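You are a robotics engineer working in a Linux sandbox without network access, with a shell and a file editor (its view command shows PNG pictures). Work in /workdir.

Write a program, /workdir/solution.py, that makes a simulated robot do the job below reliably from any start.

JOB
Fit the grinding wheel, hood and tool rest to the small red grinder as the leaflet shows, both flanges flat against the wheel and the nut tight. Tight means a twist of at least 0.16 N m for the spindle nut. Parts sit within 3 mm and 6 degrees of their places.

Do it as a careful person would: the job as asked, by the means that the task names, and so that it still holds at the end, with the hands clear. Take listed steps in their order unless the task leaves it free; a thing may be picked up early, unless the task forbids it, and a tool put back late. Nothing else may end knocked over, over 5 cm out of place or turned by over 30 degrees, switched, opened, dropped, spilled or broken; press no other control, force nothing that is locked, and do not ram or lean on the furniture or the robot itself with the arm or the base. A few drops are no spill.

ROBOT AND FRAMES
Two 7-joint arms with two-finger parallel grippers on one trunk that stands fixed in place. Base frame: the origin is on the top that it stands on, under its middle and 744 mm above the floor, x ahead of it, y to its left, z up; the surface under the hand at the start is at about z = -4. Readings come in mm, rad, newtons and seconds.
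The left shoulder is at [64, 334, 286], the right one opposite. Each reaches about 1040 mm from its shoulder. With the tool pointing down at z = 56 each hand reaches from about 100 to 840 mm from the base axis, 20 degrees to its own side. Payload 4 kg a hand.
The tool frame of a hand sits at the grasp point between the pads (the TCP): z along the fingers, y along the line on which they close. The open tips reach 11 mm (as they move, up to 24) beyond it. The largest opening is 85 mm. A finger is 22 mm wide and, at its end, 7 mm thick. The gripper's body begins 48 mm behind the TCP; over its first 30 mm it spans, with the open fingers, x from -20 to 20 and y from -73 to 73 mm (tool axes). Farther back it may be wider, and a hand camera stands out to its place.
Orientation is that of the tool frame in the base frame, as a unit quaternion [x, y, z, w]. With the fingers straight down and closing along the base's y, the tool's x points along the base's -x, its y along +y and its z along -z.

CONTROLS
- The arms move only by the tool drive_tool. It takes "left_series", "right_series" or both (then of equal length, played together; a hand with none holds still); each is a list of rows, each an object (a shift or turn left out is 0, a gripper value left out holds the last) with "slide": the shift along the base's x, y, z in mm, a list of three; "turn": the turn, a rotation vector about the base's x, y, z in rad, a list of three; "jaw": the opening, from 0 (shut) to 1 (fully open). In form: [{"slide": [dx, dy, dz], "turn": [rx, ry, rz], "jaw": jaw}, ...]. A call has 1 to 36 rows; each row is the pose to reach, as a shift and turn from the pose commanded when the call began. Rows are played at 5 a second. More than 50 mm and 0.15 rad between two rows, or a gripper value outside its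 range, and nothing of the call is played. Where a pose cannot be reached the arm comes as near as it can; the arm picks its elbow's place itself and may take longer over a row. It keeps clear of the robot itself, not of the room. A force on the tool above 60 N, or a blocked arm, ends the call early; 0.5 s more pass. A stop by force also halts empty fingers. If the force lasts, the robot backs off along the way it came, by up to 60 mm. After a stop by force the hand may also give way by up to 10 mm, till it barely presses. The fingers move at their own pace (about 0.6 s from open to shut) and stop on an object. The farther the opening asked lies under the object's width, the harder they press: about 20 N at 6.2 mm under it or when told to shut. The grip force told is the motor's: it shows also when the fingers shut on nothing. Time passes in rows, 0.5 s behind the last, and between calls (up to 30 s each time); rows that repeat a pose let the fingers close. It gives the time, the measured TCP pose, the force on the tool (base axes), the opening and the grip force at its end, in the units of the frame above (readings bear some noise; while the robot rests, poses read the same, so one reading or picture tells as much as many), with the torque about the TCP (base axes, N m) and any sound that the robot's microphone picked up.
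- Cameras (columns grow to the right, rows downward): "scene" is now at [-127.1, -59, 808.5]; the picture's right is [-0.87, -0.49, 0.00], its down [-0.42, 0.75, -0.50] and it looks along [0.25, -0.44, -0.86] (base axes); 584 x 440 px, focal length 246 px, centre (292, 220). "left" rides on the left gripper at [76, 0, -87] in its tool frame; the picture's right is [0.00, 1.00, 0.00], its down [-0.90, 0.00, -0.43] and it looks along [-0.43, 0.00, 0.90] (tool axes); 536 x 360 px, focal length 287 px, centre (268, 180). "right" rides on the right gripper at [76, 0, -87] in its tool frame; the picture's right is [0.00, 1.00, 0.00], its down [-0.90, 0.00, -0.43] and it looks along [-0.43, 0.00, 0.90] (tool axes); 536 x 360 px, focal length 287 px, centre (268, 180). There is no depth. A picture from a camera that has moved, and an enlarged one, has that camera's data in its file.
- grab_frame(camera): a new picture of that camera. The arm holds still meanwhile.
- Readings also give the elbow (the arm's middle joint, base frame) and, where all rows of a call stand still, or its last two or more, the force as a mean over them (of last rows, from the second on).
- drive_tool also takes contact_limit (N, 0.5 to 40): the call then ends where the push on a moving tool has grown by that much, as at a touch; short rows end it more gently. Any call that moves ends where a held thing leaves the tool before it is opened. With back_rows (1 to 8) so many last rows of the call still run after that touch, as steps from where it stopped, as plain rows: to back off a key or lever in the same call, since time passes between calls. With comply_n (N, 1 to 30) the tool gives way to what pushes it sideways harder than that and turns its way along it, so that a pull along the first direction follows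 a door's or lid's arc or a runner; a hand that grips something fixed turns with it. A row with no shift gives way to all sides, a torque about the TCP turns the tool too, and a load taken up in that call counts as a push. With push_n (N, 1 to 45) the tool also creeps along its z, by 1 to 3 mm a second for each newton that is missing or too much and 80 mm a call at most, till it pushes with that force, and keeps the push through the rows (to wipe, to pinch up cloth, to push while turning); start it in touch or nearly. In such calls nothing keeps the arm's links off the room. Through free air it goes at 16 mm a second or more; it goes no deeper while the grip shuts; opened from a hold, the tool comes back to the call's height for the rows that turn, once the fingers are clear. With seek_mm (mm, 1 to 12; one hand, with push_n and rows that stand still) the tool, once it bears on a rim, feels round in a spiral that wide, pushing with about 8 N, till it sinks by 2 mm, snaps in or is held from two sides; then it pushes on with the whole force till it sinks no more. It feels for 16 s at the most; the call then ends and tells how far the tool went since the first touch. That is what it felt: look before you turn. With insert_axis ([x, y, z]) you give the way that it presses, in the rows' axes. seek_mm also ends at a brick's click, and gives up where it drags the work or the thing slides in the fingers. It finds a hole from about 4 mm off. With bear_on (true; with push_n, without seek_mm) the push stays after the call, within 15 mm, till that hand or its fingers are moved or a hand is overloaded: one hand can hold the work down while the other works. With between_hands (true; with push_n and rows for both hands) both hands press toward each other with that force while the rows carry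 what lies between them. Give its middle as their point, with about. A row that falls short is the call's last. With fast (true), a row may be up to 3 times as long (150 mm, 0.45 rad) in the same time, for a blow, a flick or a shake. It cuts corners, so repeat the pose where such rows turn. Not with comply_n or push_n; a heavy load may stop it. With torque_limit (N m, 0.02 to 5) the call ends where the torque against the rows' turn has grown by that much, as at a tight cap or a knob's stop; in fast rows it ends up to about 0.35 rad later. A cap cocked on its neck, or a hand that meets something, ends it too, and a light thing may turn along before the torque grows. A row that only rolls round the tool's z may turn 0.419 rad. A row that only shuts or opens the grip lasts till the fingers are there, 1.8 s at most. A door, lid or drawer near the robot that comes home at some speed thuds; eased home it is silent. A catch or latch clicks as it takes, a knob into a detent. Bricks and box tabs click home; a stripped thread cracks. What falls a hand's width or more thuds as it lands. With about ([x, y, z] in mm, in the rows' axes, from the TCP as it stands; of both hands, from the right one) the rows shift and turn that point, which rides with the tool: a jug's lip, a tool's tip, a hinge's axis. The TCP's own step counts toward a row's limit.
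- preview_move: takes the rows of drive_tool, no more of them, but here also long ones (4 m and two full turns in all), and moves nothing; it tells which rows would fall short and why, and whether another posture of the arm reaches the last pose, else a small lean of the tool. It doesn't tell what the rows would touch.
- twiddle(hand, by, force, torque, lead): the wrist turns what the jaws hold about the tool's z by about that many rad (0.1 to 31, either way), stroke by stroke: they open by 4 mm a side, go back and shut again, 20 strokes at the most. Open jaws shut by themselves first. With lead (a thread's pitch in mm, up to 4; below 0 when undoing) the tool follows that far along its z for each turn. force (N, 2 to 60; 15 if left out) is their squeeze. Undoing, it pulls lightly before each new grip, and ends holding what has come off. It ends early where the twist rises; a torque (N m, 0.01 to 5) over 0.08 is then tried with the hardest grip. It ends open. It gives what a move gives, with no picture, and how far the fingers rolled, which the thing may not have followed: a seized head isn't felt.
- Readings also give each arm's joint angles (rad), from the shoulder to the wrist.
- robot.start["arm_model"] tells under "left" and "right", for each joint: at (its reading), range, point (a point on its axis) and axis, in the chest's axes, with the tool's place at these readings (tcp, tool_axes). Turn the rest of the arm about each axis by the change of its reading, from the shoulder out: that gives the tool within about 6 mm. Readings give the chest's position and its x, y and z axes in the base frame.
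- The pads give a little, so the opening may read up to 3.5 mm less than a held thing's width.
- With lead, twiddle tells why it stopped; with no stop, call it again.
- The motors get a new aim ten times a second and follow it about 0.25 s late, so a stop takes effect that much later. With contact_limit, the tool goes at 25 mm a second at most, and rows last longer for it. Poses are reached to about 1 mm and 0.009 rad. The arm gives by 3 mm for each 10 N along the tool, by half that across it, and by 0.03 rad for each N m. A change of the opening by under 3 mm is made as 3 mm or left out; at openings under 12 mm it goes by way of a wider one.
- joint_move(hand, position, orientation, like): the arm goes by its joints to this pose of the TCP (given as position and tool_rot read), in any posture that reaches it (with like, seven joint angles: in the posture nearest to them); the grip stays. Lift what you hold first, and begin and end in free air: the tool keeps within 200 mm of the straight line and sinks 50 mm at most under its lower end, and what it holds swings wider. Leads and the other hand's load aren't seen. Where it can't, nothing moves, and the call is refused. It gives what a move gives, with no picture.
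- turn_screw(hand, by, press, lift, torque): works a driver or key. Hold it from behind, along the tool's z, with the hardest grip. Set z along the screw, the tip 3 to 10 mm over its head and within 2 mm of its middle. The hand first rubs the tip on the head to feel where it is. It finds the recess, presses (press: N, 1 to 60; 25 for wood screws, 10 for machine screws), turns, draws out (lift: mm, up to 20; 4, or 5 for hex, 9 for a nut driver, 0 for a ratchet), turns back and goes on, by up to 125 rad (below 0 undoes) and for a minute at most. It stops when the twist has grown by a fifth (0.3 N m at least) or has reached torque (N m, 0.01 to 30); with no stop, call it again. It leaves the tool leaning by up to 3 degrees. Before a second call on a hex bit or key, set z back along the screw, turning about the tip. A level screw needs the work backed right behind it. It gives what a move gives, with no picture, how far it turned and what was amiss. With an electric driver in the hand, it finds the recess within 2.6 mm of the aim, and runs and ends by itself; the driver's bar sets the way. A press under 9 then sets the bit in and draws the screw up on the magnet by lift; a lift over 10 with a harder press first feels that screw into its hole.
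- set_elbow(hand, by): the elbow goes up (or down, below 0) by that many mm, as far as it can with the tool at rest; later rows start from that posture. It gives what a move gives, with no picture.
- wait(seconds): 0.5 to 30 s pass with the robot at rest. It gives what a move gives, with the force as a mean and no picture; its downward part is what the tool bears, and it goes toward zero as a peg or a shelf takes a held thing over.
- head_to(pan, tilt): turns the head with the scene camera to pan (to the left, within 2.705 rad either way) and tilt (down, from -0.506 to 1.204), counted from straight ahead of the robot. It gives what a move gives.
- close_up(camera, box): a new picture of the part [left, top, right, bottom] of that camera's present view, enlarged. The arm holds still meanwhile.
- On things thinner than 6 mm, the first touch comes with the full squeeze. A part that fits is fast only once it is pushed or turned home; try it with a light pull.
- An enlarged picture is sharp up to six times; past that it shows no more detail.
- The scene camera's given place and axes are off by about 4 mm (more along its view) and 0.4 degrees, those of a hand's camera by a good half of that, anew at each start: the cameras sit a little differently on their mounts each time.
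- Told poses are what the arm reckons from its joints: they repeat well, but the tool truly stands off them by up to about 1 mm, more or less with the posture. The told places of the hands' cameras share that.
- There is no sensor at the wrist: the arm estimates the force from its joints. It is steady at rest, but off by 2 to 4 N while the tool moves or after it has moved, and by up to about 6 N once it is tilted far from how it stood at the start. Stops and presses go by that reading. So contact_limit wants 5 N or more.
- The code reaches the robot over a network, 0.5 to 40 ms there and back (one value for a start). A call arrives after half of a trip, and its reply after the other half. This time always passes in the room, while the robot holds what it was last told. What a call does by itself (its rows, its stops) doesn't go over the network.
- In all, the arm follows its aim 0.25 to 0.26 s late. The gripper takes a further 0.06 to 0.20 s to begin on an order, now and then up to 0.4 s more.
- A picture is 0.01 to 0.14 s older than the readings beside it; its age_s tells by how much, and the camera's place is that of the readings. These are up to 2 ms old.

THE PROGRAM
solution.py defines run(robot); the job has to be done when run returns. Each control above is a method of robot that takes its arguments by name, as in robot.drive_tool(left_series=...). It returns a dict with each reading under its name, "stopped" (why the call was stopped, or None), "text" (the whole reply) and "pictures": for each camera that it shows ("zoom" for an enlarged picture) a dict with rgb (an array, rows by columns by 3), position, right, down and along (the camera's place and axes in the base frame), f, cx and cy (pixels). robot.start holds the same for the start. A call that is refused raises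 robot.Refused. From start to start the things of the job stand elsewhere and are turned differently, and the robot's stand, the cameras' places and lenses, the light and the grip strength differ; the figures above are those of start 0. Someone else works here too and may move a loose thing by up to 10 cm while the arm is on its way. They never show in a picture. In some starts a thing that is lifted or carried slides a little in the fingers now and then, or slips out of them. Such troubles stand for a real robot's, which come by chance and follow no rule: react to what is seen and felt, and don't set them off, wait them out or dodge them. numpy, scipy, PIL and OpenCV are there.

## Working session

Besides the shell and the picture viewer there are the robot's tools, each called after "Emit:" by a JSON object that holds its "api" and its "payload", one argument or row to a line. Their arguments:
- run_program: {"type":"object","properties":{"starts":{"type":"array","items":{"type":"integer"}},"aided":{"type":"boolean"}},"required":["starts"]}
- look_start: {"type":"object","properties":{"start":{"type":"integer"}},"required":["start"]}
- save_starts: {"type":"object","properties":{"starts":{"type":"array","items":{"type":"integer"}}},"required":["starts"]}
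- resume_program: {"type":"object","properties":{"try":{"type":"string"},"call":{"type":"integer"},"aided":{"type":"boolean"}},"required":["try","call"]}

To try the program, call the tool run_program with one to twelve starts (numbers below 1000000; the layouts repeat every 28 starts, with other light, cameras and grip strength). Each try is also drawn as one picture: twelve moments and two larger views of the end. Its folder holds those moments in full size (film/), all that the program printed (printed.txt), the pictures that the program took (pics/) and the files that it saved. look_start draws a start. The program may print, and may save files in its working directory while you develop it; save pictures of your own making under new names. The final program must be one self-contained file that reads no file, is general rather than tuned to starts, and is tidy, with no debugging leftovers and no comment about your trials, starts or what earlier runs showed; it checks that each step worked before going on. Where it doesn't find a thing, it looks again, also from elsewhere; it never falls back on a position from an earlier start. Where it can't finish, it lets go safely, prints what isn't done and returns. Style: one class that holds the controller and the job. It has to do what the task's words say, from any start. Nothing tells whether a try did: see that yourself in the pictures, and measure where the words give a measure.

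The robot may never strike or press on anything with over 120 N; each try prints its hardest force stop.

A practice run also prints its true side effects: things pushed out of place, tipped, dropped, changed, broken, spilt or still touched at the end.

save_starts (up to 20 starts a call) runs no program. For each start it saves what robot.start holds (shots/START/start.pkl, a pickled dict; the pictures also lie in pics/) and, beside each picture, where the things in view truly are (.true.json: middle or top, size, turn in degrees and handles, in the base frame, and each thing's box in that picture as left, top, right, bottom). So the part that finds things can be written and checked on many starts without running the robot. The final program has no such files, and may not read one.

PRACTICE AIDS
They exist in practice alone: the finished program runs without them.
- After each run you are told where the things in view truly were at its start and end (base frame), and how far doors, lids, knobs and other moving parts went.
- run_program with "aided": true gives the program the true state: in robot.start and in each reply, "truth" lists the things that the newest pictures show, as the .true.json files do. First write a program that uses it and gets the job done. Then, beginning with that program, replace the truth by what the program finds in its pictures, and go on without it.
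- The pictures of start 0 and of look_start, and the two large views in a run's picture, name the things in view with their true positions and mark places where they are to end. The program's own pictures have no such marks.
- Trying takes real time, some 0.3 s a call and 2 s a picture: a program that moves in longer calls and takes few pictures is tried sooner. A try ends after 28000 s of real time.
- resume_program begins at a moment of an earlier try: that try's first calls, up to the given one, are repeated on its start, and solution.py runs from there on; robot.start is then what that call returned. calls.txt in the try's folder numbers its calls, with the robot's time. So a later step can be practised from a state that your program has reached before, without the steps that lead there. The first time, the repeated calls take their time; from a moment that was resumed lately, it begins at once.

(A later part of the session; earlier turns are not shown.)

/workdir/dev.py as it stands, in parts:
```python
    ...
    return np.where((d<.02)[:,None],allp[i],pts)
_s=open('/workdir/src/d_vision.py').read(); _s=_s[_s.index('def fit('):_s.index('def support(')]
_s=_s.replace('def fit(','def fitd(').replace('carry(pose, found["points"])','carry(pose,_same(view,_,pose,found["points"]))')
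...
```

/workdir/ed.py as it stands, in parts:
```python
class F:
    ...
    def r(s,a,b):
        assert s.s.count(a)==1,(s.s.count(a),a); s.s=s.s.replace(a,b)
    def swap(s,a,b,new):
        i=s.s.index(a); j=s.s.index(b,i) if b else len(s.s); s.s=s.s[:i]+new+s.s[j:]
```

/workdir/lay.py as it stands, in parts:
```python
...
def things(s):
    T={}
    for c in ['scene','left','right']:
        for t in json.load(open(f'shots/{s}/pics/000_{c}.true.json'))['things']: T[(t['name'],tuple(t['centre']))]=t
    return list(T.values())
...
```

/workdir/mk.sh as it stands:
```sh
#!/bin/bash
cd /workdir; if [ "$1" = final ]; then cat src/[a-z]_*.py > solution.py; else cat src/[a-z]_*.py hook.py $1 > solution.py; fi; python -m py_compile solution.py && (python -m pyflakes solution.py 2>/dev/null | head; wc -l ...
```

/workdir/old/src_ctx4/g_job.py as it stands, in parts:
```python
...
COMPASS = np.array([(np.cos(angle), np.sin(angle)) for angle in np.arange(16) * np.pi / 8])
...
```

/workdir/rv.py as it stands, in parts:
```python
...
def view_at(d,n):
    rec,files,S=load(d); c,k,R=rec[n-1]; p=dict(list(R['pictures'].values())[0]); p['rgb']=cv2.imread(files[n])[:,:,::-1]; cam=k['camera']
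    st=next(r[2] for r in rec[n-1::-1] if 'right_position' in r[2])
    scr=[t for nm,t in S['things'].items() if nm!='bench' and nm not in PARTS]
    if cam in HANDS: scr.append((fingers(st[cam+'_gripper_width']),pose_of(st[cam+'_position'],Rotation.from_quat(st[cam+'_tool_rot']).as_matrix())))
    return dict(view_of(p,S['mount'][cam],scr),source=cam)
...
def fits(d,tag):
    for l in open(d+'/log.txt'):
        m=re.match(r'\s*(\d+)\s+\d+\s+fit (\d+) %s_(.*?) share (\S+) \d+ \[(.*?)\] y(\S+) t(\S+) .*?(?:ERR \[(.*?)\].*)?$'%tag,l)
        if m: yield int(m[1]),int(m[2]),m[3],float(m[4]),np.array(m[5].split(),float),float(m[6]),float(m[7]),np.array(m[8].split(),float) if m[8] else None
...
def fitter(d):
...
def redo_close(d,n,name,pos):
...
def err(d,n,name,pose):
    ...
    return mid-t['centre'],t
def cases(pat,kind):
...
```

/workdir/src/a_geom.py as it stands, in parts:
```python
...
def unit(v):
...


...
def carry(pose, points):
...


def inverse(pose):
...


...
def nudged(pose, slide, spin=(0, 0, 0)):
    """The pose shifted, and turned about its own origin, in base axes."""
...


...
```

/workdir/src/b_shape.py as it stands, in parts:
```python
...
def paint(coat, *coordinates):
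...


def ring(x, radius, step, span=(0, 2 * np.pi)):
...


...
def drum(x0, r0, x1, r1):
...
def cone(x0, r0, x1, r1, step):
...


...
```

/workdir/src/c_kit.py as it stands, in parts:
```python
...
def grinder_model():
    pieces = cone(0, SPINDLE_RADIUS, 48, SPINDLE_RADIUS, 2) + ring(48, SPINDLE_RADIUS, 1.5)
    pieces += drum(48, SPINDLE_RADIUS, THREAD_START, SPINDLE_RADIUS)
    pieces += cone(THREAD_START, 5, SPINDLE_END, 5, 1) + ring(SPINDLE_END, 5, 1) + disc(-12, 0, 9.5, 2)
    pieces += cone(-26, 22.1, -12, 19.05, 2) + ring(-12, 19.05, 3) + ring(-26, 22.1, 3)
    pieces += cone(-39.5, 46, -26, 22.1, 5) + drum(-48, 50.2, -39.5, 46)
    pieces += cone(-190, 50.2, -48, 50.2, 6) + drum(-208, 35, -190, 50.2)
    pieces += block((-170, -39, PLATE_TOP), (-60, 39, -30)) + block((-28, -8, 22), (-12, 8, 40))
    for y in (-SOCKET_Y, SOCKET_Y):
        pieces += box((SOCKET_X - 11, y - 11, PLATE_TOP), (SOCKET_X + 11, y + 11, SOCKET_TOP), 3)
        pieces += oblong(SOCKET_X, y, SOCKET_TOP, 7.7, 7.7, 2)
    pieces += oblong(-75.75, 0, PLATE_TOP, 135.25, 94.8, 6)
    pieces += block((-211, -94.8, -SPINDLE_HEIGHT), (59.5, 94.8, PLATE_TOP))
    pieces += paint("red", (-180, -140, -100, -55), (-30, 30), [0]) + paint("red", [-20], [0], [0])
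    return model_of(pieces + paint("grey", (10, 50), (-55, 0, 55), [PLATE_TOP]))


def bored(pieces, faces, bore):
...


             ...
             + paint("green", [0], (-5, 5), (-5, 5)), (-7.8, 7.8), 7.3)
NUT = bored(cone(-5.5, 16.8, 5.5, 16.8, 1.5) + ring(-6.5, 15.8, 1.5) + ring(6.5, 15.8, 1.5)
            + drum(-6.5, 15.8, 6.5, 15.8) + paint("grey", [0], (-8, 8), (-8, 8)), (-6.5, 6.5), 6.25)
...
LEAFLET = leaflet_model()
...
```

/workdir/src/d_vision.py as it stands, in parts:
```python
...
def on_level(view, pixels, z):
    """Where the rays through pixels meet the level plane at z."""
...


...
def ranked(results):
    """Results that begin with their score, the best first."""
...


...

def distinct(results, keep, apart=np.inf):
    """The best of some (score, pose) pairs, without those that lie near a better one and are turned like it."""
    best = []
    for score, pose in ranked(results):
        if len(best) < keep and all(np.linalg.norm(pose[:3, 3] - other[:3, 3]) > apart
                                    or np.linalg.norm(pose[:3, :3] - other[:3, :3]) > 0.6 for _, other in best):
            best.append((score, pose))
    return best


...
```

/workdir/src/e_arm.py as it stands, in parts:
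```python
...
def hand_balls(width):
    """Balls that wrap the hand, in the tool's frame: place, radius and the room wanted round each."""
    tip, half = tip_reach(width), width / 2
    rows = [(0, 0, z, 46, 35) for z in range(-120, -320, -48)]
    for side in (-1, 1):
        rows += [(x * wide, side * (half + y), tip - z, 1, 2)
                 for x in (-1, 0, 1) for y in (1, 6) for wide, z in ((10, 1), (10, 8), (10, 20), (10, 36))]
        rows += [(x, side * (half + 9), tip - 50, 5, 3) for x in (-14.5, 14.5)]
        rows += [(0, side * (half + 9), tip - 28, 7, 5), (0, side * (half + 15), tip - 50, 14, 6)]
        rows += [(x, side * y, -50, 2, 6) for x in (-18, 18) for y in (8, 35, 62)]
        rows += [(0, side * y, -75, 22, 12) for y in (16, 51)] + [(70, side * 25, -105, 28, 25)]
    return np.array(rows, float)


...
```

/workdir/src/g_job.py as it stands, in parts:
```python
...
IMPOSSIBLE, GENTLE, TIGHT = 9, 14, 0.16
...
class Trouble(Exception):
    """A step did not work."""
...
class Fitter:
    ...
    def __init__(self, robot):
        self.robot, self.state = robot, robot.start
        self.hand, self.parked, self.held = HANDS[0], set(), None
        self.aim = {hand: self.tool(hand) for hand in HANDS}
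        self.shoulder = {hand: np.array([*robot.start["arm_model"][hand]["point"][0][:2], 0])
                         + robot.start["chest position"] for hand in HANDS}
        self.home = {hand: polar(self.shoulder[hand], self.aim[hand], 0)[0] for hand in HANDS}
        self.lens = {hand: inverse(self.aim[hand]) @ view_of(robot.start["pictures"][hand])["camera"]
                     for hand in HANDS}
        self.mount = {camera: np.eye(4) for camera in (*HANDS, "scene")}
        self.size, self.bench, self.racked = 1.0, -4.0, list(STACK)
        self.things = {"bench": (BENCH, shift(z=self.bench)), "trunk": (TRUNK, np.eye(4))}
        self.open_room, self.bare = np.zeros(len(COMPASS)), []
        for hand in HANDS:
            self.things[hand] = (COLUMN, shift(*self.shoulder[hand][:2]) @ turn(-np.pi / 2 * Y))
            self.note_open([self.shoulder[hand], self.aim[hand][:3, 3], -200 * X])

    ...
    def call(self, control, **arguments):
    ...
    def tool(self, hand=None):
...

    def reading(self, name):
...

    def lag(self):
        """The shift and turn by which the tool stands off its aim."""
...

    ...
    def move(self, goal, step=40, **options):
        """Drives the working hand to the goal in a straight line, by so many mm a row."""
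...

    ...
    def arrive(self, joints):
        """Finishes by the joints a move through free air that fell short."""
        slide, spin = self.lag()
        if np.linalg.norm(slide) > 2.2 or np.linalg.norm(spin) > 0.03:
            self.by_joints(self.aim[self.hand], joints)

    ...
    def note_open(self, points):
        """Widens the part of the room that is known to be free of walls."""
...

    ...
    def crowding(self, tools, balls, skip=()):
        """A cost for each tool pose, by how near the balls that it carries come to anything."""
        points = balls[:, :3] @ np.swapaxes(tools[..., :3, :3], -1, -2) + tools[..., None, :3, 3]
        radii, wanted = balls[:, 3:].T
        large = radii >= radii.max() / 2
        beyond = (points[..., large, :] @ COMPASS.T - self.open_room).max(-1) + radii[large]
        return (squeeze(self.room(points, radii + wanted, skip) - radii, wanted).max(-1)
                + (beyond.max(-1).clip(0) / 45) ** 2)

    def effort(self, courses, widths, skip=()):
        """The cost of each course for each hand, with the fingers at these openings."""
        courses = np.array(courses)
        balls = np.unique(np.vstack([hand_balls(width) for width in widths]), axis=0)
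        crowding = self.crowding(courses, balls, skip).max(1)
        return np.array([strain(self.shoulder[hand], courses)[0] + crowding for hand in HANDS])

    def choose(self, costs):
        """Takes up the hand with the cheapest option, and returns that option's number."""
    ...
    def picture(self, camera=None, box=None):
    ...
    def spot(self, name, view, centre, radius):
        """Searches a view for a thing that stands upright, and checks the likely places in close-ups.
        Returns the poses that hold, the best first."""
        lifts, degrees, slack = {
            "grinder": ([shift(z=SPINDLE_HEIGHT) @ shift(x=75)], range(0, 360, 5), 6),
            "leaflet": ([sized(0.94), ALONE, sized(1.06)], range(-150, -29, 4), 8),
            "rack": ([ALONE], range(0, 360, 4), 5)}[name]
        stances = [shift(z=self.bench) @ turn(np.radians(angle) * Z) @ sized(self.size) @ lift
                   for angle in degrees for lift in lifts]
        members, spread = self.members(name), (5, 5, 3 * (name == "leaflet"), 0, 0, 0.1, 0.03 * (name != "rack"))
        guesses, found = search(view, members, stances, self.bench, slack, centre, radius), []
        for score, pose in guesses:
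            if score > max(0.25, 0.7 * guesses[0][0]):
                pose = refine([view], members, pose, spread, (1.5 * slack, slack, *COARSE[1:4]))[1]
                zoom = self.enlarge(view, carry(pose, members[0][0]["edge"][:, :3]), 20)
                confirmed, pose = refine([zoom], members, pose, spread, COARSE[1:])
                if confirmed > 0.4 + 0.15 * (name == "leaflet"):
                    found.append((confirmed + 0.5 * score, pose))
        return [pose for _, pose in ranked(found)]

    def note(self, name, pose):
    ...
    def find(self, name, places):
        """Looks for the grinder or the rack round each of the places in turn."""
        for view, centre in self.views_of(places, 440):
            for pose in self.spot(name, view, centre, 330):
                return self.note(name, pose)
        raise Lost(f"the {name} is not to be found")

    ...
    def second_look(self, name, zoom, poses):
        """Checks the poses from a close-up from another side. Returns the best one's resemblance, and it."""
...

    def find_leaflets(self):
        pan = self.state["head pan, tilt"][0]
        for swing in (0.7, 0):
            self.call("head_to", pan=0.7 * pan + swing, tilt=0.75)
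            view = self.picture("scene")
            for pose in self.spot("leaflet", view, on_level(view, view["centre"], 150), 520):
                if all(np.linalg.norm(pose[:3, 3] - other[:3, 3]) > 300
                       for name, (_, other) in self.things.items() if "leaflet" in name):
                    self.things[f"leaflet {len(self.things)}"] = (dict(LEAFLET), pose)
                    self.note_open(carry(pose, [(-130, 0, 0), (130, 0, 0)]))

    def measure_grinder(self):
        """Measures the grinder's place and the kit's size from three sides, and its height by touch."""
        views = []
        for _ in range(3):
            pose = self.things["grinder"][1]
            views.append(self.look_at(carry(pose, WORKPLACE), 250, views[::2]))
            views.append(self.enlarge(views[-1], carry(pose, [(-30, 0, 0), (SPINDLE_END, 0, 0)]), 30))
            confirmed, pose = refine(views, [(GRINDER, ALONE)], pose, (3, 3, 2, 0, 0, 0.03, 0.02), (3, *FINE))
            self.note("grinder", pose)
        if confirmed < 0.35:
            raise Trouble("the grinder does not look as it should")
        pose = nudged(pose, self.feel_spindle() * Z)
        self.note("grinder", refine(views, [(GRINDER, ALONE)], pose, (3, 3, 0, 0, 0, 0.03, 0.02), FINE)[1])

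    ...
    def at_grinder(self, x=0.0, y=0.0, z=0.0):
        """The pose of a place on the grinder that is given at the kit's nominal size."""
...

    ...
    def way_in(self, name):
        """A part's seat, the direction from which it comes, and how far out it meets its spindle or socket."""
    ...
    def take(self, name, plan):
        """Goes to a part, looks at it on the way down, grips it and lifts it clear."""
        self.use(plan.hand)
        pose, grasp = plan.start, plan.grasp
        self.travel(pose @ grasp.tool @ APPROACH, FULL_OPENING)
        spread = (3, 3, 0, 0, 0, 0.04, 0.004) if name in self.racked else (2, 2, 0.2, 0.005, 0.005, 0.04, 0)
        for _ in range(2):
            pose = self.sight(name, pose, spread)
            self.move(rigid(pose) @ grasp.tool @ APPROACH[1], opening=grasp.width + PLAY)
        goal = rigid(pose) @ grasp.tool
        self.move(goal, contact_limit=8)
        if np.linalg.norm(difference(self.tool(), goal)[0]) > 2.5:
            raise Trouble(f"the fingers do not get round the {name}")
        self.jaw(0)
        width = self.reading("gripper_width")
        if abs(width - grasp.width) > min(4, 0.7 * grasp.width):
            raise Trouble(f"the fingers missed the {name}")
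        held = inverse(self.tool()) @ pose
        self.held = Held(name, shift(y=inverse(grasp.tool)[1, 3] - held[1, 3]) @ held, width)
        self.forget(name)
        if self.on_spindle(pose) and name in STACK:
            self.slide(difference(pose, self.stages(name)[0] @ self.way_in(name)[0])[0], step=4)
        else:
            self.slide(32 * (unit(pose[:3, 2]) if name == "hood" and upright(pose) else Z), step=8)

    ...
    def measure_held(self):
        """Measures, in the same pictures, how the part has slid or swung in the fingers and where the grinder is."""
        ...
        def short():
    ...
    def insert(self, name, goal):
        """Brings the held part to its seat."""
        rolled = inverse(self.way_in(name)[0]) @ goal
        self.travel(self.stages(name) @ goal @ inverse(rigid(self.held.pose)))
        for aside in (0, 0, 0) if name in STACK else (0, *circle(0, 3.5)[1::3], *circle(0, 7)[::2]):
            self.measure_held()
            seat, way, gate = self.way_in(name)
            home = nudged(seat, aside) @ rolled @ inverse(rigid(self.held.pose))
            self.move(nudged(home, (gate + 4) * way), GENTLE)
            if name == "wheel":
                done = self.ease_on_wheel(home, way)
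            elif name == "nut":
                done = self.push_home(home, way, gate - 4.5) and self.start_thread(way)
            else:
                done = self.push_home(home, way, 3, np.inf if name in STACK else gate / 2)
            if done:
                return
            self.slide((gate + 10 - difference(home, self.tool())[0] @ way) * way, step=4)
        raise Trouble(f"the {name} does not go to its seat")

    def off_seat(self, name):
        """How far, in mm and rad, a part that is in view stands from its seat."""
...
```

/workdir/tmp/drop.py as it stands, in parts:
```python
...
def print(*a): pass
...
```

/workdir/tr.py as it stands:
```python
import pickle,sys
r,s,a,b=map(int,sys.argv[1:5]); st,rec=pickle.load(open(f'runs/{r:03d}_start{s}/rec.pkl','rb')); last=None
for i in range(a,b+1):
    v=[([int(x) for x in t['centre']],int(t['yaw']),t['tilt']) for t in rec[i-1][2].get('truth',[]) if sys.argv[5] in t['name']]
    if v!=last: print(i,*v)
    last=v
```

View /workdir/tmp/m.png

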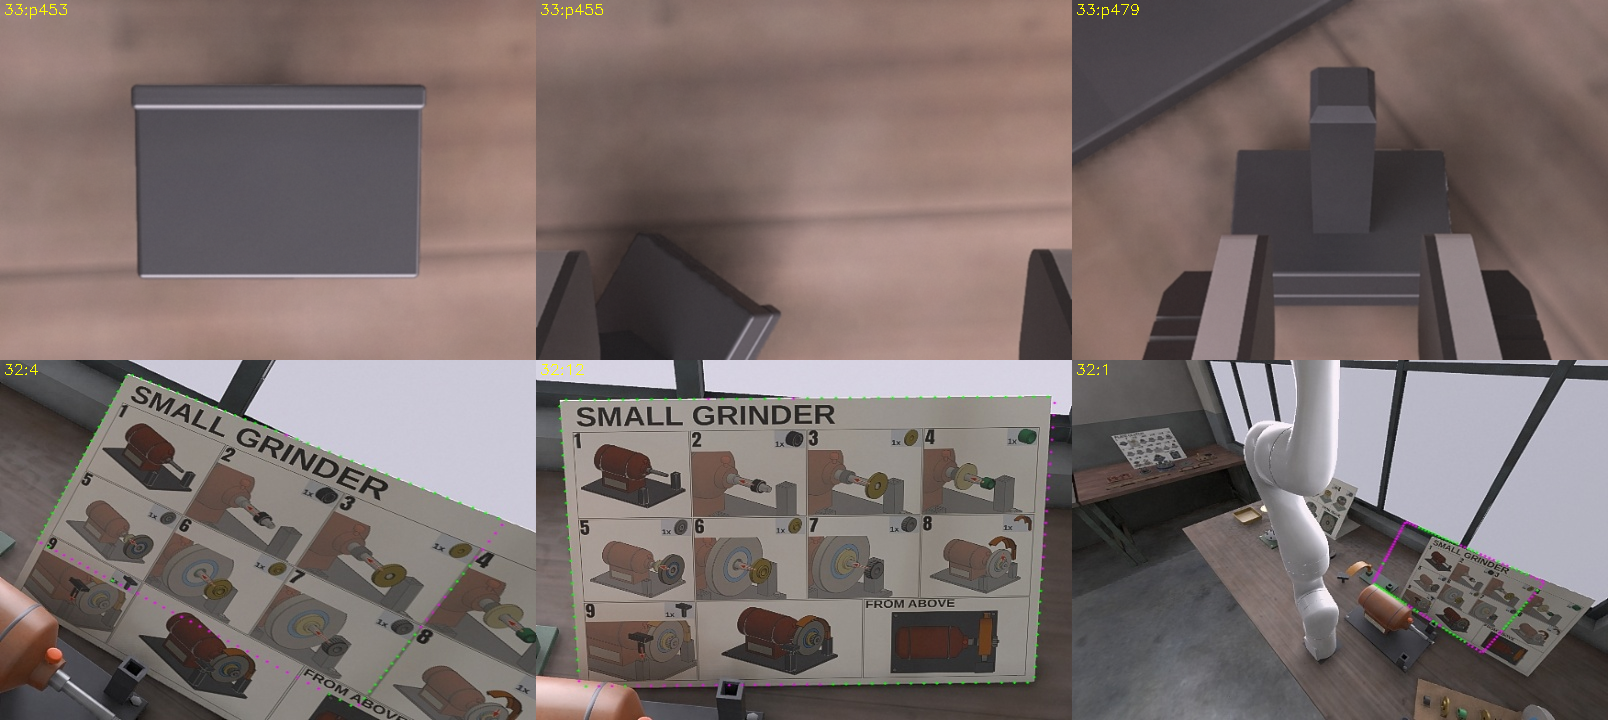

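```bash
cd /workdir && cp -r src old/src_ctx5 && cat ed.py && python - <<'E'
from ed import F
with F('src/g_job.py') as f:
    f.r("self.open_room, self.bare = np.zeros(len(COMPASS)), []", "self.open_room, self.bare, self.blocked = np.zeros(len(COMPASS)), [], []")
    f.r('''        """Finishes by the joints a move through free air that fell short."""
        slide, spin = self.lag()
''','''        """Finishes by the joints a move that fell short, unless something is in the way."""
        (slide, spin), force = self.lag(), self.reading("contact_force")
        if np.linalg.norm(force) > 22:
            self.blocked.append(self.aim[self.hand])
            self.move(nudged(self.tool(), 30 * unit(force)), GENTLE)
            raise Trouble("something is in the hand's way")
''')
    f.r("large = radii >= radii.max() / 2", "large = radii > 0.4 * radii.max()")
    f.r("clip(0) / 45) ** 2)", "clip(0) / 25) ** 2)")
    f.r('''        crowding = self.crowding(courses, balls, skip).max(1)
''','''        crowding = self.crowding(courses, balls, skip).max(1)
        for pose in self.blocked:
            crowding += 3 * np.exp(-(((courses - pose) / (0.4, 0.4, 0.4, 40)) ** 2).sum((2, 3))).max(1)
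''')
    f.r("Returns the poses that hold, the best first.", "Returns the poses that hold, each after its score, the best first.")
    f.r("        return [pose for _, pose in ranked(found)]\n", "        return ranked(found)\n")
    f.r("for pose in self.spot(name, view, centre, 330):", "for _, pose in self.spot(name, view, centre, 330):")
    f.swap("    def find_leaflets(self):", "    def measure_grinder(self):", '''    def find_leaflets(self):
        """Looks round with the head for the leaflets, which stand in the arms' way."""
        pan, found = self.state["head pan, tilt"][0], []
        for swing in (0.7, 0):
            self.call("head_to", pan=0.7 * pan + swing, tilt=0.75)
            view = self.picture("scene")
            found += self.spot("leaflet", view, on_level(view, view["centre"], 150), 520)
        for number, (_, pose) in enumerate(distinct(found, 3, 300, np.inf)):
            self.things[f"leaflet {number}"] = (dict(LEAFLET), pose)
            self.note_open(carry(pose, [(-130, 0, 0), (130, 0, 0)]))

''')
    f.r('''> 2.5:
            raise Trouble(f"the fingers do not get round''','''> 2.5:
            self.blocked.append(goal)
            raise Trouble(f"the fingers do not get round''')
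    f.r('''        raise Trouble(f"the {name} does not go to its seat")''','''        self.blocked.append(home)
        raise Trouble(f"the {name} does not go to its seat")''')
with F('src/d_vision.py') as f:
    f.r("def distinct(results, keep, apart=np.inf):","def distinct(results, keep, apart=np.inf, unlike=0.6):")
    f.r("other[:3, :3]) > 0.6 for","other[:3, :3]) > unlike for")
with F('src/e_arm.py') as f:
    f.r("+ [(70, side * 25, -105, 28, 25)]\n","\n        rows += [(side * 20, 0, -98, 22, 14), (70, side * 25, -105, 28, 25)]\n")
    f.r("for y in (16, 51)] \n","for y in (16, 51)]\n")
with F('src/c_kit.py') as f:
    f.r("drum(-208, 35, -190, 50.2)","drum(-208, 45, -190, 50.2)")
E
./mk.sh; cat tmp/d.py; cat rv.py
```

```text
class F:
    def __init__(s,p): s.p='/workdir/'+p; s.s=open(s.p).read()
    def __enter__(s): return s
    def __exit__(s,*e):
        if e[0] is None: open(s.p,'w').write(s.s)
    def r(s,a,b):
        assert s.s.count(a)==1,(s.s.count(a),a); s.s=s.s.replace(a,b)
    def swap(s,a,b,new):
        i=s.s.index(a); j=s.s.index(b,i) if b else len(s.s); s.s=s.s[:i]+new+s.s[j:]
1750 solution.py
from rv import *
import sys
NM={'collar': 'spacer collar', 'inner flange': 'wheel flange', 'outer flange': 'wheel flange', 'bush': 'reducing bush', 'wheel': 'grinding wheel', 'nut': 'spindle nut', 'hood': 'wheel hood', 'tool rest': 'tool rest'}
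_MID = {'inner flange': (-2.5, 0, 0), 'outer flange': (2.5, 0, 0), 'hood': (0, 23.3, 9.7), 'tool rest': (0, 0, -24.1)}
res=[]
for d in ['runs/024_start3','runs/024_start8','runs/027_start11','runs/027_start12','runs/028_start13','runs/028_start14']:
    C=list(fits(d,'close'))
    for n,i,name,sh,pos,y,t,err in [*fits(d,'locate'),*fits(d,'second_look')]:
        z2=view_at(d,n); eye=z2['camera'][:3,3]; ray=unit(on_level(z2,np.array(z2['rgb'].shape[1::-1])/2,0)-eye)
        c=min([c for c in C if n-24<c[0]<n and c[2]==name],key=lambda c:np.linalg.norm(c[4]-pos)+.3*(n-c[0]))
        r1,z,poses=redo_close(d,c[0],name,c[4]); f=fitter(d); f.look_at=lambda *a: z2; f.enlarge=lambda *a: z2
        r2,p=f.second_look(name,z,poses); mid=carry(p,_MID.get(name,(0,0,0))); T=truth_at(d,n,NM[name]); t=min(T,key=lambda t:np.linalg.norm(mid-t['centre']))
        res.append((name,np.linalg.norm(mid-t['centre']),r1,r2,d[5:],n,np.degrees(np.arccos(rigid(p)[2,0 if name in STACK else 2].clip(-1,1))),t['tilt']))
for r in sorted(res):
    if r[1]<25 or r[3]>.55: print('%s e%.1f %.2f %.2f %s %d t%.0f/%d'%r)
print(len(res))
# rebuild views of an old run
import pickle,glob,re,functools
from dev import *
_MODELS = dict({n: p.model for n, p in PARTS.items()}, G=GRINDER, R=RACK, H=HOLDER, B=BENCH, T=TRUNK, C=COLUMN)
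@functools.lru_cache(None)
def load(d):
    st,rec=pickle.load(open(d+'/rec.pkl','rb'))
    files=sorted(glob.glob(d+'/pics/*.png'),key=lambda p:int(p.split('/')[-1].split('_')[0]))
    calls=[i+1 for i,c in enumerate(rec) if c[2].get('pictures')]
    u=pickle.Unpickler(open(d+'/state_collar.pkl','rb')); u.persistent_load=_MODELS.get
    return rec,dict(zip(calls,files[-len(calls):])),u.load()[1]
def view_at(d,n):
    rec,files,S=load(d); c,k,R=rec[n-1]; p=dict(list(R['pictures'].values())[0]); p['rgb']=cv2.imread(files[n])[:,:,::-1]; cam=k['camera']
    st=next(r[2] for r in rec[n-1::-1] if 'right_position' in r[2])
    scr=[t for nm,t in S['things'].items() if nm!='bench' and nm not in PARTS]
    if cam in HANDS: scr.append((fingers(st[cam+'_gripper_width']),pose_of(st[cam+'_position'],Rotation.from_quat(st[cam+'_tool_rot']).as_matrix())))
    return dict(view_of(p,S['mount'][cam],scr),source=cam)
def truth_at(d,n,name):
    rec=load(d)[0]
    for r in rec[n-1::-1]:
        T=[t for t in r[2].get('truth',[]) if t['name']==name]
        if T: return T
def fits(d,tag):
    for l in open(d+'/log.txt'):
        m=re.match(r'\s*(\d+)\s+\d+\s+fit (\d+) %s_(.*?) share (\S+) \d+ \[(.*?)\] y(\S+) t(\S+) .*?(?:ERR \[(.*?)\].*)?$'%tag,l)
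        if m: yield int(m[1]),int(m[2]),m[3],float(m[4]),np.array(m[5].split(),float),float(m[6]),float(m[7]),np.array(m[8].split(),float) if m[8] else None
def overlay(view, items,k=1):
    im = np.ascontiguousarray((255 * (view['rgb'][:, :, ::-1] / 255.) ** .8).astype(np.uint8)); im=cv2.resize(im,None,fx=k,fy=k,interpolation=cv2.INTER_CUBIC)
    for model, pose in items:
        f = probe(view, model, pose, .5)
        if not f: continue
        ok = (f['weights'] * (np.abs(f['offsets']) < max(1, .25 * f['zoom']))).max(1)
        for p, o in zip(f['pixels']*k, ok): cv2.circle(im, tuple(((p - .5) * 16).astype(int).tolist()), 14, (0, 255, 0) if o > .4 else (255, 0, 255), -1, cv2.LINE_AA, 4)
    return im
def fitter(d):
    f=Fitter.__new__(Fitter); vars(f).update(load(d)[2]); return f
def redo_close(d,n,name,pos):
    f=fitter(d); z=view_at(d,n); f.enlarge=lambda *a: z; m=PARTS[name].model
    mid=on_level(z,np.array(z['rgb'].shape[1::-1])/2,max(pos[2]-(20 if name=='tool rest' else 0),f.bench+12) if name!='hood' else f.bench+55)
    return f.close_look(name,z,[shift(*mid)@sized(f.size)@shift(*-m['middle'])])
NM={'collar': 'spacer collar', 'inner flange': 'wheel flange', 'outer flange': 'wheel flange', 'bush': 'reducing bush', 'wheel': 'grinding wheel', 'nut': 'spindle nut', 'hood': 'wheel hood', 'tool rest': 'tool rest'}
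MID = {'inner flange': (-2.5, 0, 0), 'outer flange': (2.5, 0, 0), 'hood': (0, 23.3, 9.7), 'tool rest': (0, 0, -24.1)}
def err(d,n,name,pose):
    mid=carry(pose,MID.get(name,(0,0,0))); t=min(truth_at(d,n,NM[name]),key=lambda t:np.linalg.norm(mid-t['centre']))
    return mid-t['centre'],t
def cases(pat,kind):
    for d in sorted(glob.glob(pat)):
        if not os.path.exists(d+'/cases.pkl'): continue
        u=pickle.Unpickler(open(d+'/cases.pkl','rb')); u.persistent_load=_MODELS.get; rec,files,_=load(d)
        st=pickle.load(open(d+'/rec.pkl','rb'))[0]
        for c,p in st['pictures'].items(): p['rgb']=np.zeros((360,536,3),np.uint8)
        for k,n,S,a in u.load():
            if k!=kind: continue
            def make(n=n,S=S,rec=rec,files=files,st=st):
                f=Fitter.__new__(Fitter); vars(f).update({k:(dict(v) if isinstance(v,dict) else v) for k,v in S.items()}); f.held=f.held and Held(*f.held); f.n=n
                f.robot=type('R',(),{'start':st}); f.bare=load(d)[2]['bare']
                def call(control,**k):
                    f.n+=1; return {'pictures':{a:dict(p,rgb=cv2.imread(files[f.n])[:,:,::-1]) for a,p in rec[f.n-1][2]['pictures'].items()}}
                f.call=call; return f
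            yield d,n,make,a
```

```bash
cd /workdir && cat > tmp/nut.py <<'E'
from rv import *
res=[]
for d in ['runs/031_start28']:
    C=list(fits(d,'close'))
    for n,i,name,sh,pos,y,t,e in fits(d,'second_look'):
        if name!='nut': continue
        z2=view_at(d,n)
        c=min([c for c in C if n-24<c[0]<n and c[2]==name],key=lambda c:np.linalg.norm(c[4]-pos)+.3*(n-c[0]))
        r1,z,poses=redo_close(d,c[0],name,c[4]); f=fitter(d); f.look_at=lambda *a: z2; f.enlarge=lambda *a: z2
        r2,p=f.second_look(name,z,poses); print(n,err(d,n,name,p)[0].round(1),'%.2f %.2f'%(r1,r2))
E=[];A=[]
for d,n,make,a in cases('runs/031*','measure_held'):
    f=make()
    if f.held.name=='nut': f.measure_held(); E.append(err(d,n,'nut',f.tool()@f.held.pose)[0]@f.at_grinder()[:3,:3])
print(np.round(E,1).T)
last=None
for d,n,make,a in cases('runs/031_start3[1-5]','off_seat'):
    if a[0]=='nut':
        f=make(); r=f.off_seat('nut'); print(('\n' if d!=last else '')+'%.1f'%(inverse(f.way_in('nut')[0])@f.things['nut'][1])[0,3],end=' '); last=d
E
python - < tmp/nut.py; python - <<'E'
from ed import F
with F('src/c_kit.py') as f:
    f.swap("NUT = bored(", "WHEEL = ", '''NUT = bored(cone(-5.5, 16.8, 5.5, 16.8, 1.5) + ring(-5.5, 16.7, 4) + ring(5.5, 16.7, 4)
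            + drum(-6.5, 15.8, 6.5, 15.8) + ring(-6.5, 15.8, 1.5) + ring(6.5, 15.8, 1.5)
            + paint("grey", [0], (-8, 8), (-8, 8)), (-6.5, 6.5), 6.25)
''')
E
./mk.sh; python - < tmp/nut.py
```

```text
250 [ 0.2 -0.2  0.4] 0.67 0.56
261 [-0.6  0.3 -1.6] 0.90 0.43
274 [-0.3  0.4 -0.9] 0.88 0.44
295 [-71.9 147.1   8.7] 0.58 0.23
319 [233.  -20.6  41.8] 0.28 0.33
334 [104.2 138.9  16.1] 0.60 0.24
339 [231.6 105.8 -33.5] 0.60 0.14
360 [-194.5  374.    46.6] 0.47 0.10
365 [-176.   295.9    7.8] 0.57 0.36
376 [-407.9  -45.3    2.7] 0.58 0.15
408 [358.2 -29.4 -15. ] 0.51 0.33
413 [300.  -68.6  63.1] 0.61 0.24
[[ 0.4 -0.7 -0.7 -1.7 -0.9 -1.2 -0.8]
 [-0.1 -0.1 -0.2  0.1  0.2  0.3  0.1]
 [-0.6 -0.9 -1.7 -1.5 -0.4 -0.7 -0.3]]

10.2 9.1 8.0 7.5 6.4 5.8 4.1 3.3 2.3 1.2 0.2 -0.6 -0.3 -0.4 -0.6 -0.5 -0.1 
10.2 9.2 8.6 7.3 6.2 5.3 4.1 3.0 2.0 0.9 -0.1 -0.2 0.0 0.4 
9.2 8.3 7.4 6.5 5.5 4.2 3.3 2.4 1.4 0.8 0.3 0.1 0.0 -0.3 
8.4 7.7 6.7 6.0 4.7 4.4 3.7 2.5 1.7 -0.0 0.4 0.5 -0.3 
8.4 7.4 6.6 5.8 4.7 3.5 2.9 1.6 1.0 -0.1 -0.2 0.1 -0.1 1751 solution.py
250 [ 0.2 -0.2  0.3] 0.91 0.79
261 [-0.5  0.2 -1.5] 0.91 0.80
274 [-0.2  0.4 -0.9] 0.99 0.70
295 [-71.8 147.    8.7] 0.58 0.24
319 [228.4 -19.5  34.8] 0.25 0.35
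334 [ 95.6 138.1  -3.4] 0.37 0.40
339 [191.9  73.5 -12.2] 0.66 0.36
360 [-191.1  367.8   15.6] 0.48 0.00
365 [-174.6  296.     5.3] 0.58 0.43
376 [-412.   -45.4    7.6] 0.59 0.07
408 [357.9 -29.5 -14.2] 0.46 0.35
413 [303.1 -69.6  65.3] 0.63 0.20
[[ 0.4 -0.7 -0.7 -1.7 -0.9 -1.2 -0.8]
 [-0.1 -0.1 -0.2  0.1  0.2  0.3  0.1]
 [-0.6 -0.9 -1.6 -1.5 -0.4 -0.7 -0.3]]

10.4 9.2 8.2 7.5 6.6 5.8 4.2 3.4 2.3 1.4 0.3 -0.4 -0.1 -0.2 -0.4 -0.2 0.0 
10.3 9.4 8.6 7.4 6.4 5.4 4.2 3.3 2.1 1.0 -0.1 -0.1 0.1 0.4 
9.3 8.5 7.5 6.5 5.5 4.4 3.5 2.6 1.4 0.8 0.4 0.1 0.1 -0.3 
8.4 7.7 6.8 6.1 4.7 4.6 3.7 2.4 1.8 0.0 0.3 0.5 -0.3 
8.6 7.5 6.7 5.9 4.9 3.6 3.0 1.8 1.2 -0.0 -0.1 0.2 0.0 
```

```bash
cd /workdir && ./mk.sh tmp/drop.py
```

```text
1781 solution.py
```

Emit:
{"api": "run_program", "payload": {
  "starts": [36,37,38,35],
  "aided": true
}}

```text
start 36: the program ran to its end; ended at 1372 s after 852 calls; force stops 0; side effects: none; picture: runs/032_start36/film.png
truly, at the start (base frame, mm): wheel flange middle [264.0, -210.0, 24.0], turned 160.0 degrees; grinding wheel middle [199.0, -390.0, 61.0], turned -20.0 degrees; wheel flange middle [231.0, -301.0, 24.0], turned -20.0 degrees; tool rest middle [282.0, 304.0, 30.0], turned 147.0 degrees; wheel hood middle [256.0, 396.0, 61.0], turned -131.0 degrees; spindle nut middle [217.0, -340.0, 17.0], turned -20.0 degrees; leaflet middle [520.0, 21.0, 121.0], turned -87.0 degrees; wheel rack middle [237.0, -285.0, 7.0], turned -110.0 degrees
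truly, at the end (base frame, mm): spacer collar middle [218.0, 28.0, 88.0], turned 175.0 degrees; wheel flange middle [218.0, 17.0, 88.0], turned 175.0 degrees; grinding wheel middle [216.0, 4.0, 87.0], turned 175.0 degrees; wheel flange middle [215.0, -8.0, 88.0], turned -4.0 degrees; tool rest middle [138.0, 11.0, 64.0], turned -94.0 degrees; wheel hood middle [36.0, 137.0, 7.0], turned 18.0 degrees; spindle nut middle [214.0, -28.0, 88.0], turned 175.0 degrees; leaflet middle [520.0, 21.0, 121.0], turned -87.0 degrees; wheel rack middle [242.0, -252.0, 7.0], turned -147.0 degrees; peg holder middle [266.0, 317.0, 8.0], turned -131.0 degrees
GIVEUP nut
GIVEUP hood

start 37: the program ran to its end; ended at 1136 s after 812 calls; force stops 0; side effects: none; picture: runs/032_start37/film.png
truly, at the start (base frame, mm): spacer collar middle [208.0, 0.0, 15.0], turned -28.0 degrees; wheel flange middle [189.0, -35.0, 27.0], turned 152.0 degrees; reducing bush middle [168.0, -75.0, 14.0], turned -28.0 degrees; grinding wheel middle [103.0, -200.0, 63.0], turned -28.0 degrees; wheel flange middle [145.0, -119.0, 27.0], turned -28.0 degrees; tool rest middle [566.0, 298.0, 23.0], turned 112.0 degrees; wheel hood middle [499.0, 482.0, 63.0], turned -159.0 degrees; spindle nut middle [127.0, -154.0, 20.0], turned -28.0 degrees; leaflet middle [547.0, 23.0, 118.0], turned -122.0 degrees
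truly, at the end (base frame, mm): spacer collar middle [292.0, 135.0, 89.0], turned -41.0 degrees; grinding wheel middle [275.0, 115.0, 88.0], turned -43.0 degrees; wheel flange middle [267.0, 106.0, 89.0], turned 136.0 degrees; tool rest middle [218.0, 167.0, 65.0], turned -131.0 degrees; wheel hood middle [291.0, 104.0, 96.0], turned -131.0 degrees; spindle nut middle [254.0, 90.0, 90.0], turned -41.0 degrees; leaflet middle [547.0, 23.0, 118.0], turned -122.0 degrees; wheel rack middle [153.0, -104.0, 10.0], turned -118.0 degrees; peg holder middle [471.0, 409.0, 11.0], turned -159.0 degrees
GIVEUP nut

start 38: the program ran to its end; ended at 1372 s after 896 calls; force stops 0; side effects: wf flange on the floor; picture: runs/032_start38/film.png
truly, at the start (base frame, mm): spacer collar middle [311.0, -619.0, 19.0], turned -31.0 degrees; wheel flange middle [290.0, -654.0, 31.0], turned 149.0 degrees; reducing bush middle [267.0, -693.0, 17.0], turned -31.0 degrees; grinding wheel middle [195.0, -816.0, 67.0], turned -31.0 degrees; wheel flange middle [242.0, -736.0, 31.0], turned -31.0 degrees; tool rest middle [188.0, -97.0, 36.0], turned -151.0 degrees; wheel hood middle [180.0, -33.0, 67.0], turned -109.0 degrees; spindle nut middle [221.0, -771.0, 24.0], turned -31.0 degrees; burnt clutch shoe middle [363.0, 90.0, 8.0], turned -87.0 degrees; wheel rack middle [250.0, -722.0, 14.0], turned -121.0 degrees
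truly, at the end (base frame, mm): spacer collar middle [226.0, -415.0, 93.0], turned 176.0 degrees; wheel flange middle [225.0, -426.0, 94.0], turned 176.0 degrees; grinding wheel middle [224.0, -438.0, 93.0], turned -4.0 degrees; tool rest middle [352.0, -133.0, 10.0], turned -90.0 degrees; wheel hood middle [244.0, -439.0, 100.0], turned -94.0 degrees; spindle nut middle [222.0, -473.0, 94.0], turned -4.0 degrees; leaflet middle [496.0, -389.0, 121.0], turned -95.0 degrees; wheel rack middle [250.0, -722.0, 14.0], turned -120.0 degrees
GIVEUP outer flange
GIVEUP nut
GIVEUP tool rest

start 35: the program ran to its end; ended at 1133 s after 740 calls; force stops 0; side effects: none; picture: runs/032_start35/film.png
truly, at the start (base frame, mm): spacer collar middle [186.0, 3.0, 20.0], turned 18.0 degrees; wheel flange middle [198.0, -36.0, 32.0], turned -162.0 degrees; reducing bush middle [212.0, -79.0, 18.0], turned 18.0 degrees; grinding wheel middle [256.0, -216.0, 69.0], turned 18.0 degrees; wheel flange middle [227.0, -127.0, 32.0], turned 18.0 degrees; tool rest middle [242.0, 381.0, 28.0], turned -167.0 degrees; wheel hood middle [305.0, 496.0, 68.0], turned -71.0 degrees; spindle nut middle [240.0, -166.0, 25.0], turned 18.0 degrees; leaflet middle [518.0, 66.0, 134.0], turned -87.0 degrees; peg holder middle [378.0, 466.0, 16.0], turned -71.0 degrees; wheel rack middle [222.0, -111.0, 15.0], turned -72.0 degrees
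truly, at the end (base frame, mm): spacer collar middle [241.0, 119.0, 95.0], turned 0.0 degrees; grinding wheel middle [241.0, 93.0, 94.0], turned -2.0 degrees; wheel flange middle [241.0, 80.0, 95.0], turned -4.0 degrees; tool rest middle [115.0, 488.0, 15.0], turned 179.0 degrees; wheel hood middle [261.0, 96.0, 102.0], turned -90.0 degrees; spindle nut middle [241.0, 63.0, 95.0], turned -180.0 degrees; wheel rack middle [222.0, -110.0, 15.0], turned -72.0 degrees; leaflet middle [528.0, 61.0, 134.0], turned -88.0 degrees
GIVEUP nut
GIVEUP tool rest
```

```bash
cd /workdir && s(){ awk "/PLAN $2/{p=1} /PLAN $3/{p=0} p" runs/032_start$1/log.txt | grep -E 'PLAN|!!|note|DROP|GIVE|second_look' | sed 's/  */ /g' | cut -c1-${4:-175}; }; echo 36; s 36 hood 'tool rest'; echo 38; s 38 'tool rest' xx; echo 35; s 35 'tool rest' xx; python tr.py 32 36 1 850 'wheel rack' | grep '(' | awk '{k=$2 $3 $5} k!=l{print} {l=k}'
```

```text
36
 550 857 PLAN hood left final w12 c0.9 tips [ 0. 83.9 1.3] z [ 0. -0.3 -1. ] x [ 0. 1. -0.3] tilts 13 15
 562 875 DROPPED hood 1 [332.3 301.5 174.3]
 563 876 !! travel the hood has slipped
 577 901 fit 148 second_look_hood share 0.69 458 [244.6 389.8 8.9] y-83.6 t85.5 k0.963 f433 min 0.81 ERR [-0.1 0.6 1.5] true [251.0, 366.0, 11.0] yaw -82.0 tilt 86
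 577 901 note hood [244.6 389.8 8.9] y-83.6 t85.5 k0.963 ERR [-0.1 0.6 1.5] true [251.0, 366.0, 11.0] yaw -82.0 tilt 86
 577 901 PLAN hood right REGRASP [ 58.9 127.7 7. ] y90.0 t90.0 k1.000 w18 c3.8 tips [ 2. -18.5 59.9] z [ 1. -0.3 -0.1] x [0.3 0.9 0.2] tilts 7 15
 601 964 PLAN hood right REGRASP [ 27.2 114.7 7. ] y0.0 t90.0 k1.000 w12 c1.7 tips [ 10.6 79.4 -26.9] z [ 1. -0. -0.3] x [0.3 0. 1. ] tilts 15 15
 618 992 PLAN hood right REGRASP [ 27.2 114.7 7. ] y0.0 t90.0 k1.000 w12 c1.7 tips [ 11. 79.4 -24.1] z [ 1. -0. 0.] x [-0. 0. 1.] tilts 0 0
 627 1002 !! take the fingers missed the hood
 641 1025 fit 158 second_look_hood share 0.74 465 [ -8. 174.4 4.9] y30.7 t88.5 k0.963 f450 min 0.94 ERR [ 0.9 0.6 -1.5] true [1.0, 196.0, 7.0] yaw 17.0 tilt 90
 641 1025 note hood [ -8. 174.4 4.9] y30.7 t88.5 k0.963 ERR [ 0.9 0.6 -1.5] true [1.0, 196.0, 7.0] yaw 17.0 tilt 90
 641 1025 PLAN hood right REGRASP [ 27.2 114.7 7. ] y0.0 t90.0 k1.000 w12 c1.7 tips [ 11. 79.4 -24.1] z [1. 0. 0.] x [ 0. 0. -1.] tilts 2 0
 658 1052 PLAN hood right REGRASP [ 27.2 114.7 7. ] y0.0 t90.0 k1.000 w12 c1.7 tips [ 11. 79.4 -24.1] z [ 1. -0. 0.] x [-0. 0. 1.] tilts 0 0
 675 1077 PLAN hood right REGRASP [ 27.2 114.7 7. ] y0.0 t90.0 k1.000 w12 c1.7 tips [ 11. 79.4 -24.1] z [ 1. -0. 0.] x [-0. 0. 1.] tilts 0 0
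 692 1098 PLAN hood right REGRASP [ 27.2 114.7 7. ] y0.0 t90.0 k1.000 w12 c1.7 tips [ 11. 79.4 -24.1] z [ 1. -0. 0.] x [-0. 0. 1.] tilts 0 0
 709 1118 PLAN hood right REGRASP [ 27.2 114.7 7. ] y0.0 t90.0 k1.000 w12 c1.7 tips [ 11. 79.4 -24.1] z [ 1. -0. 0.] x [-0. 0. 1.] tilts 0 0
 726 1139 GIVEUP hood the hood cannot be fitted
38
 714 1084 PLAN tool rest right REGRASP [ 352.5 -132.7 49. ] y0.0 t0.0 k1.000 w46 c0.0 tips [ 0. 0. -20.8] z [-0. 0. -1.] x [-0. -1. 0.] tilts 0 0
 718 1104 !! sight the tool rest is not where it should be
 736 1127 fit 221 second_look_tool rest share 0.56 441 [ 145.1 -104.4 23.8] y-170.5 t78.6 k0.952 f717 min 0.90 ERR [-0.1 2. 0.3] true [167.0, -101.0, 19.0] yaw -167.0 tilt 79
 736 1127 note tool rest [ 145.1 -104.4 23.8] y-170.5 t78.6 k0.952 ERR [-0.1 2. 0.3] true [167.0, -101.0, 19.0] yaw -167.0 tilt 79
 736 1127 PLAN tool rest right REGRASP [ 337.5 -147.7 23.5] y-135.0 t67.0 k1.000 w30 c0.4 tips [17. 0. -3.8] z [1. 0. 0.] x [ 0. 0. -1.] tilts 11 23
 748 1150 DROPPED tool rest 5 [ 266.6 -114.9 87.1]
 749 1151 !! travel the tool rest has slipped
 767 1175 fit 231 second_look_tool rest share 0.52 446 [ 266.9 -145.6 15.7] y90.8 t75.9 k0.952 f721 min 0.85 ERR [ 0.1 -0.3 0.1] true [289.0, -145.0, 10.0] yaw 91.0 tilt 75
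 767 1175 note tool rest [ 266.9 -145.6 15.7] y90.8 t75.9 k0.952 ERR [ 0.1 -0.3 0.1] true [289.0, -145.0, 10.0] yaw 91.0 tilt 75
 767 1175 PLAN tool rest right REGRASP [ 336.6 -148.6 15.6] y135.0 t77.3 k1.000 w46 c0.2 tips [ 0. 10.6 -1. ] z [-0. 1. 0.3] x [-0. 0.3 -1. ] tilts 29 28
 784 1204 PLAN tool rest right REGRASP [ 336.6 -116.9 15.6] y45.0 t77.3 k1.000 w46 c0.2 tips [ 0. 11. -3.8] z [-0. 1. 0.] x [-0. 0. -1.] tilts 13 13
 801 1231 PLAN tool rest right REGRASP [ 374.8 -132.7 15.6] y-90.0 t77.3 k1.000 w46 c0.2 tips [ 0. 10.6 -6.7] z [-0. 1. -0.3] x [-0. -0.3 -1. ] tilts 2 2
 820 1270 PLAN tool rest right REGRASP [ 374.8 -132.7 15.6] y-90.0 t77.3 k1.000 w46 c0.2 tips [ 0. 10.6 -6.7] z [-0. 1. -0.3] x [-0. -0.3 -1. ] tilts 2 2
 837 1292 PLAN tool rest right REGRASP [ 374.8 -132.7 15.6] y-90.0 t77.3 k1.000 w46 c0.2 tips [ 0. 10.6 -6.7] z [-0. 1. -0.3] x [-0. -0.3 -1. ] tilts 2 2
 854 1314 PLAN tool rest right REGRASP [ 374.8 -132.7 15.6] y-90.0 t77.3 k1.000 w46 c0.2 tips [ 0. 10.6 -6.7] z [-0. 1. -0.3] x [-0. -0.3 -1. ] tilts 2 2
 871 1335 PLAN tool rest right REGRASP [ 374.8 -132.7 15.6] y-90.0 t77.3 k1.000 w46 c0.2 tips [ 0. 10.6 -6.7] z [-0. 1. -0.3] x [-0. -0.3 -1. ] tilts 3 2
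 888 1357 GIVEUP tool rest the tool rest cannot be fitted
35
 564 879 PLAN tool rest left final w46 c0.2 tips [ 0. 13.7 -15.5] z [ 0. 0.5 -0.9] x [0. 0.9 0.5] tilts 30 30
 577 905 DROPPED tool rest 0 [228.2 350. 238.3]
 578 906 !! travel the tool rest has slipped
 596 930 fit 153 second_look_tool rest share 0.56 440 [208.1 459.7 1.3] y168.0 t168.8 k0.953 f688 min 0.90 ERR [ 0.1 -0.9 -1.2] true [209.0, 465.0, 25.0] yaw 168.0 tilt 168
 596 930 note tool rest [208.1 459.7 1.3] y168.0 t168.8 k0.953 ERR [ 0.1 -0.9 -1.2] true [209.0, 465.0, 25.0] yaw 168.0 tilt 168
 596 930 PLAN tool rest left REGRASP [ 92. 510.7 24.6] y180.0 t67.0 k1.000 w11 c1.9 tips [ 1.3 0.5 -30.4] z [0.9 0. 0.5] x [ 0.5 0. -0.9] tilts 61 53
 614 969 PLAN tool rest left REGRASP [ 93.7 488. 24.6] y180.0 t67.0 k1.000 w31 c0.4 tips [16.4 0. 0.6] z [1. 0. 0.3] x [ 0.3 0. -1. ] tilts 38 38
 631 991 PLAN tool rest left REGRASP [ 93.7 488. 24.6] y180.0 t67.0 k1.000 w31 c0.4 tips [16.4 0. 0.6] z [1. 0. 0.3] x [ 0.3 0. -1. ] tilts 38 38
 648 1013 PLAN tool rest left REGRASP [ 93.7 488. 24.6] y180.0 t67.0 k1.000 w31 c0.4 tips [16.4 0. 0.6] z [1. 0. 0.3] x [ 0.3 0. -1. ] tilts 38 38
 665 1035 PLAN tool rest left REGRASP [ 93.7 488. 24.6] y180.0 t67.0 k1.000 w31 c0.4 tips [16.4 0. 0.6] z [1. 0. 0.3] x [ 0.3 0. -1. ] tilts 38 38
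 682 1057 PLAN tool rest left REGRASP [ 93.7 488. 24.6] y180.0 t67.0 k1.000 w31 c0.4 tips [16.4 0. 0.6] z [1. 0. 0.3] x [ 0.3 0. -1. ] tilts 38 38
 699 1078 PLAN tool rest left REGRASP [ 93.7 488. 24.6] y180.0 t67.0 k1.000 w31 c0.4 tips [16.4 0. 0.6] z [1. 0. 0.3] x [ 0.3 0. -1. ] tilts 38 38
 716 1100 PLAN tool rest left REGRASP [ 93.7 488. 24.6] y180.0 t67.0 k1.000 w31 c0.4 tips [16.4 0. 0.6] z [1. 0. 0.3] x [ 0.3 0. -1. ] tilts 38 38
 733 1122 GIVEUP tool rest the tool rest cannot be fitted
1 ([237, -285, 7], -110, 0)
467 ([236, -290, 7], -110, 0)
496 ([235, -291, 29], -110, 9)
497 ([230, -305, 87], -110, 35)
498 ([242, -252, 7], -147, 0)
```

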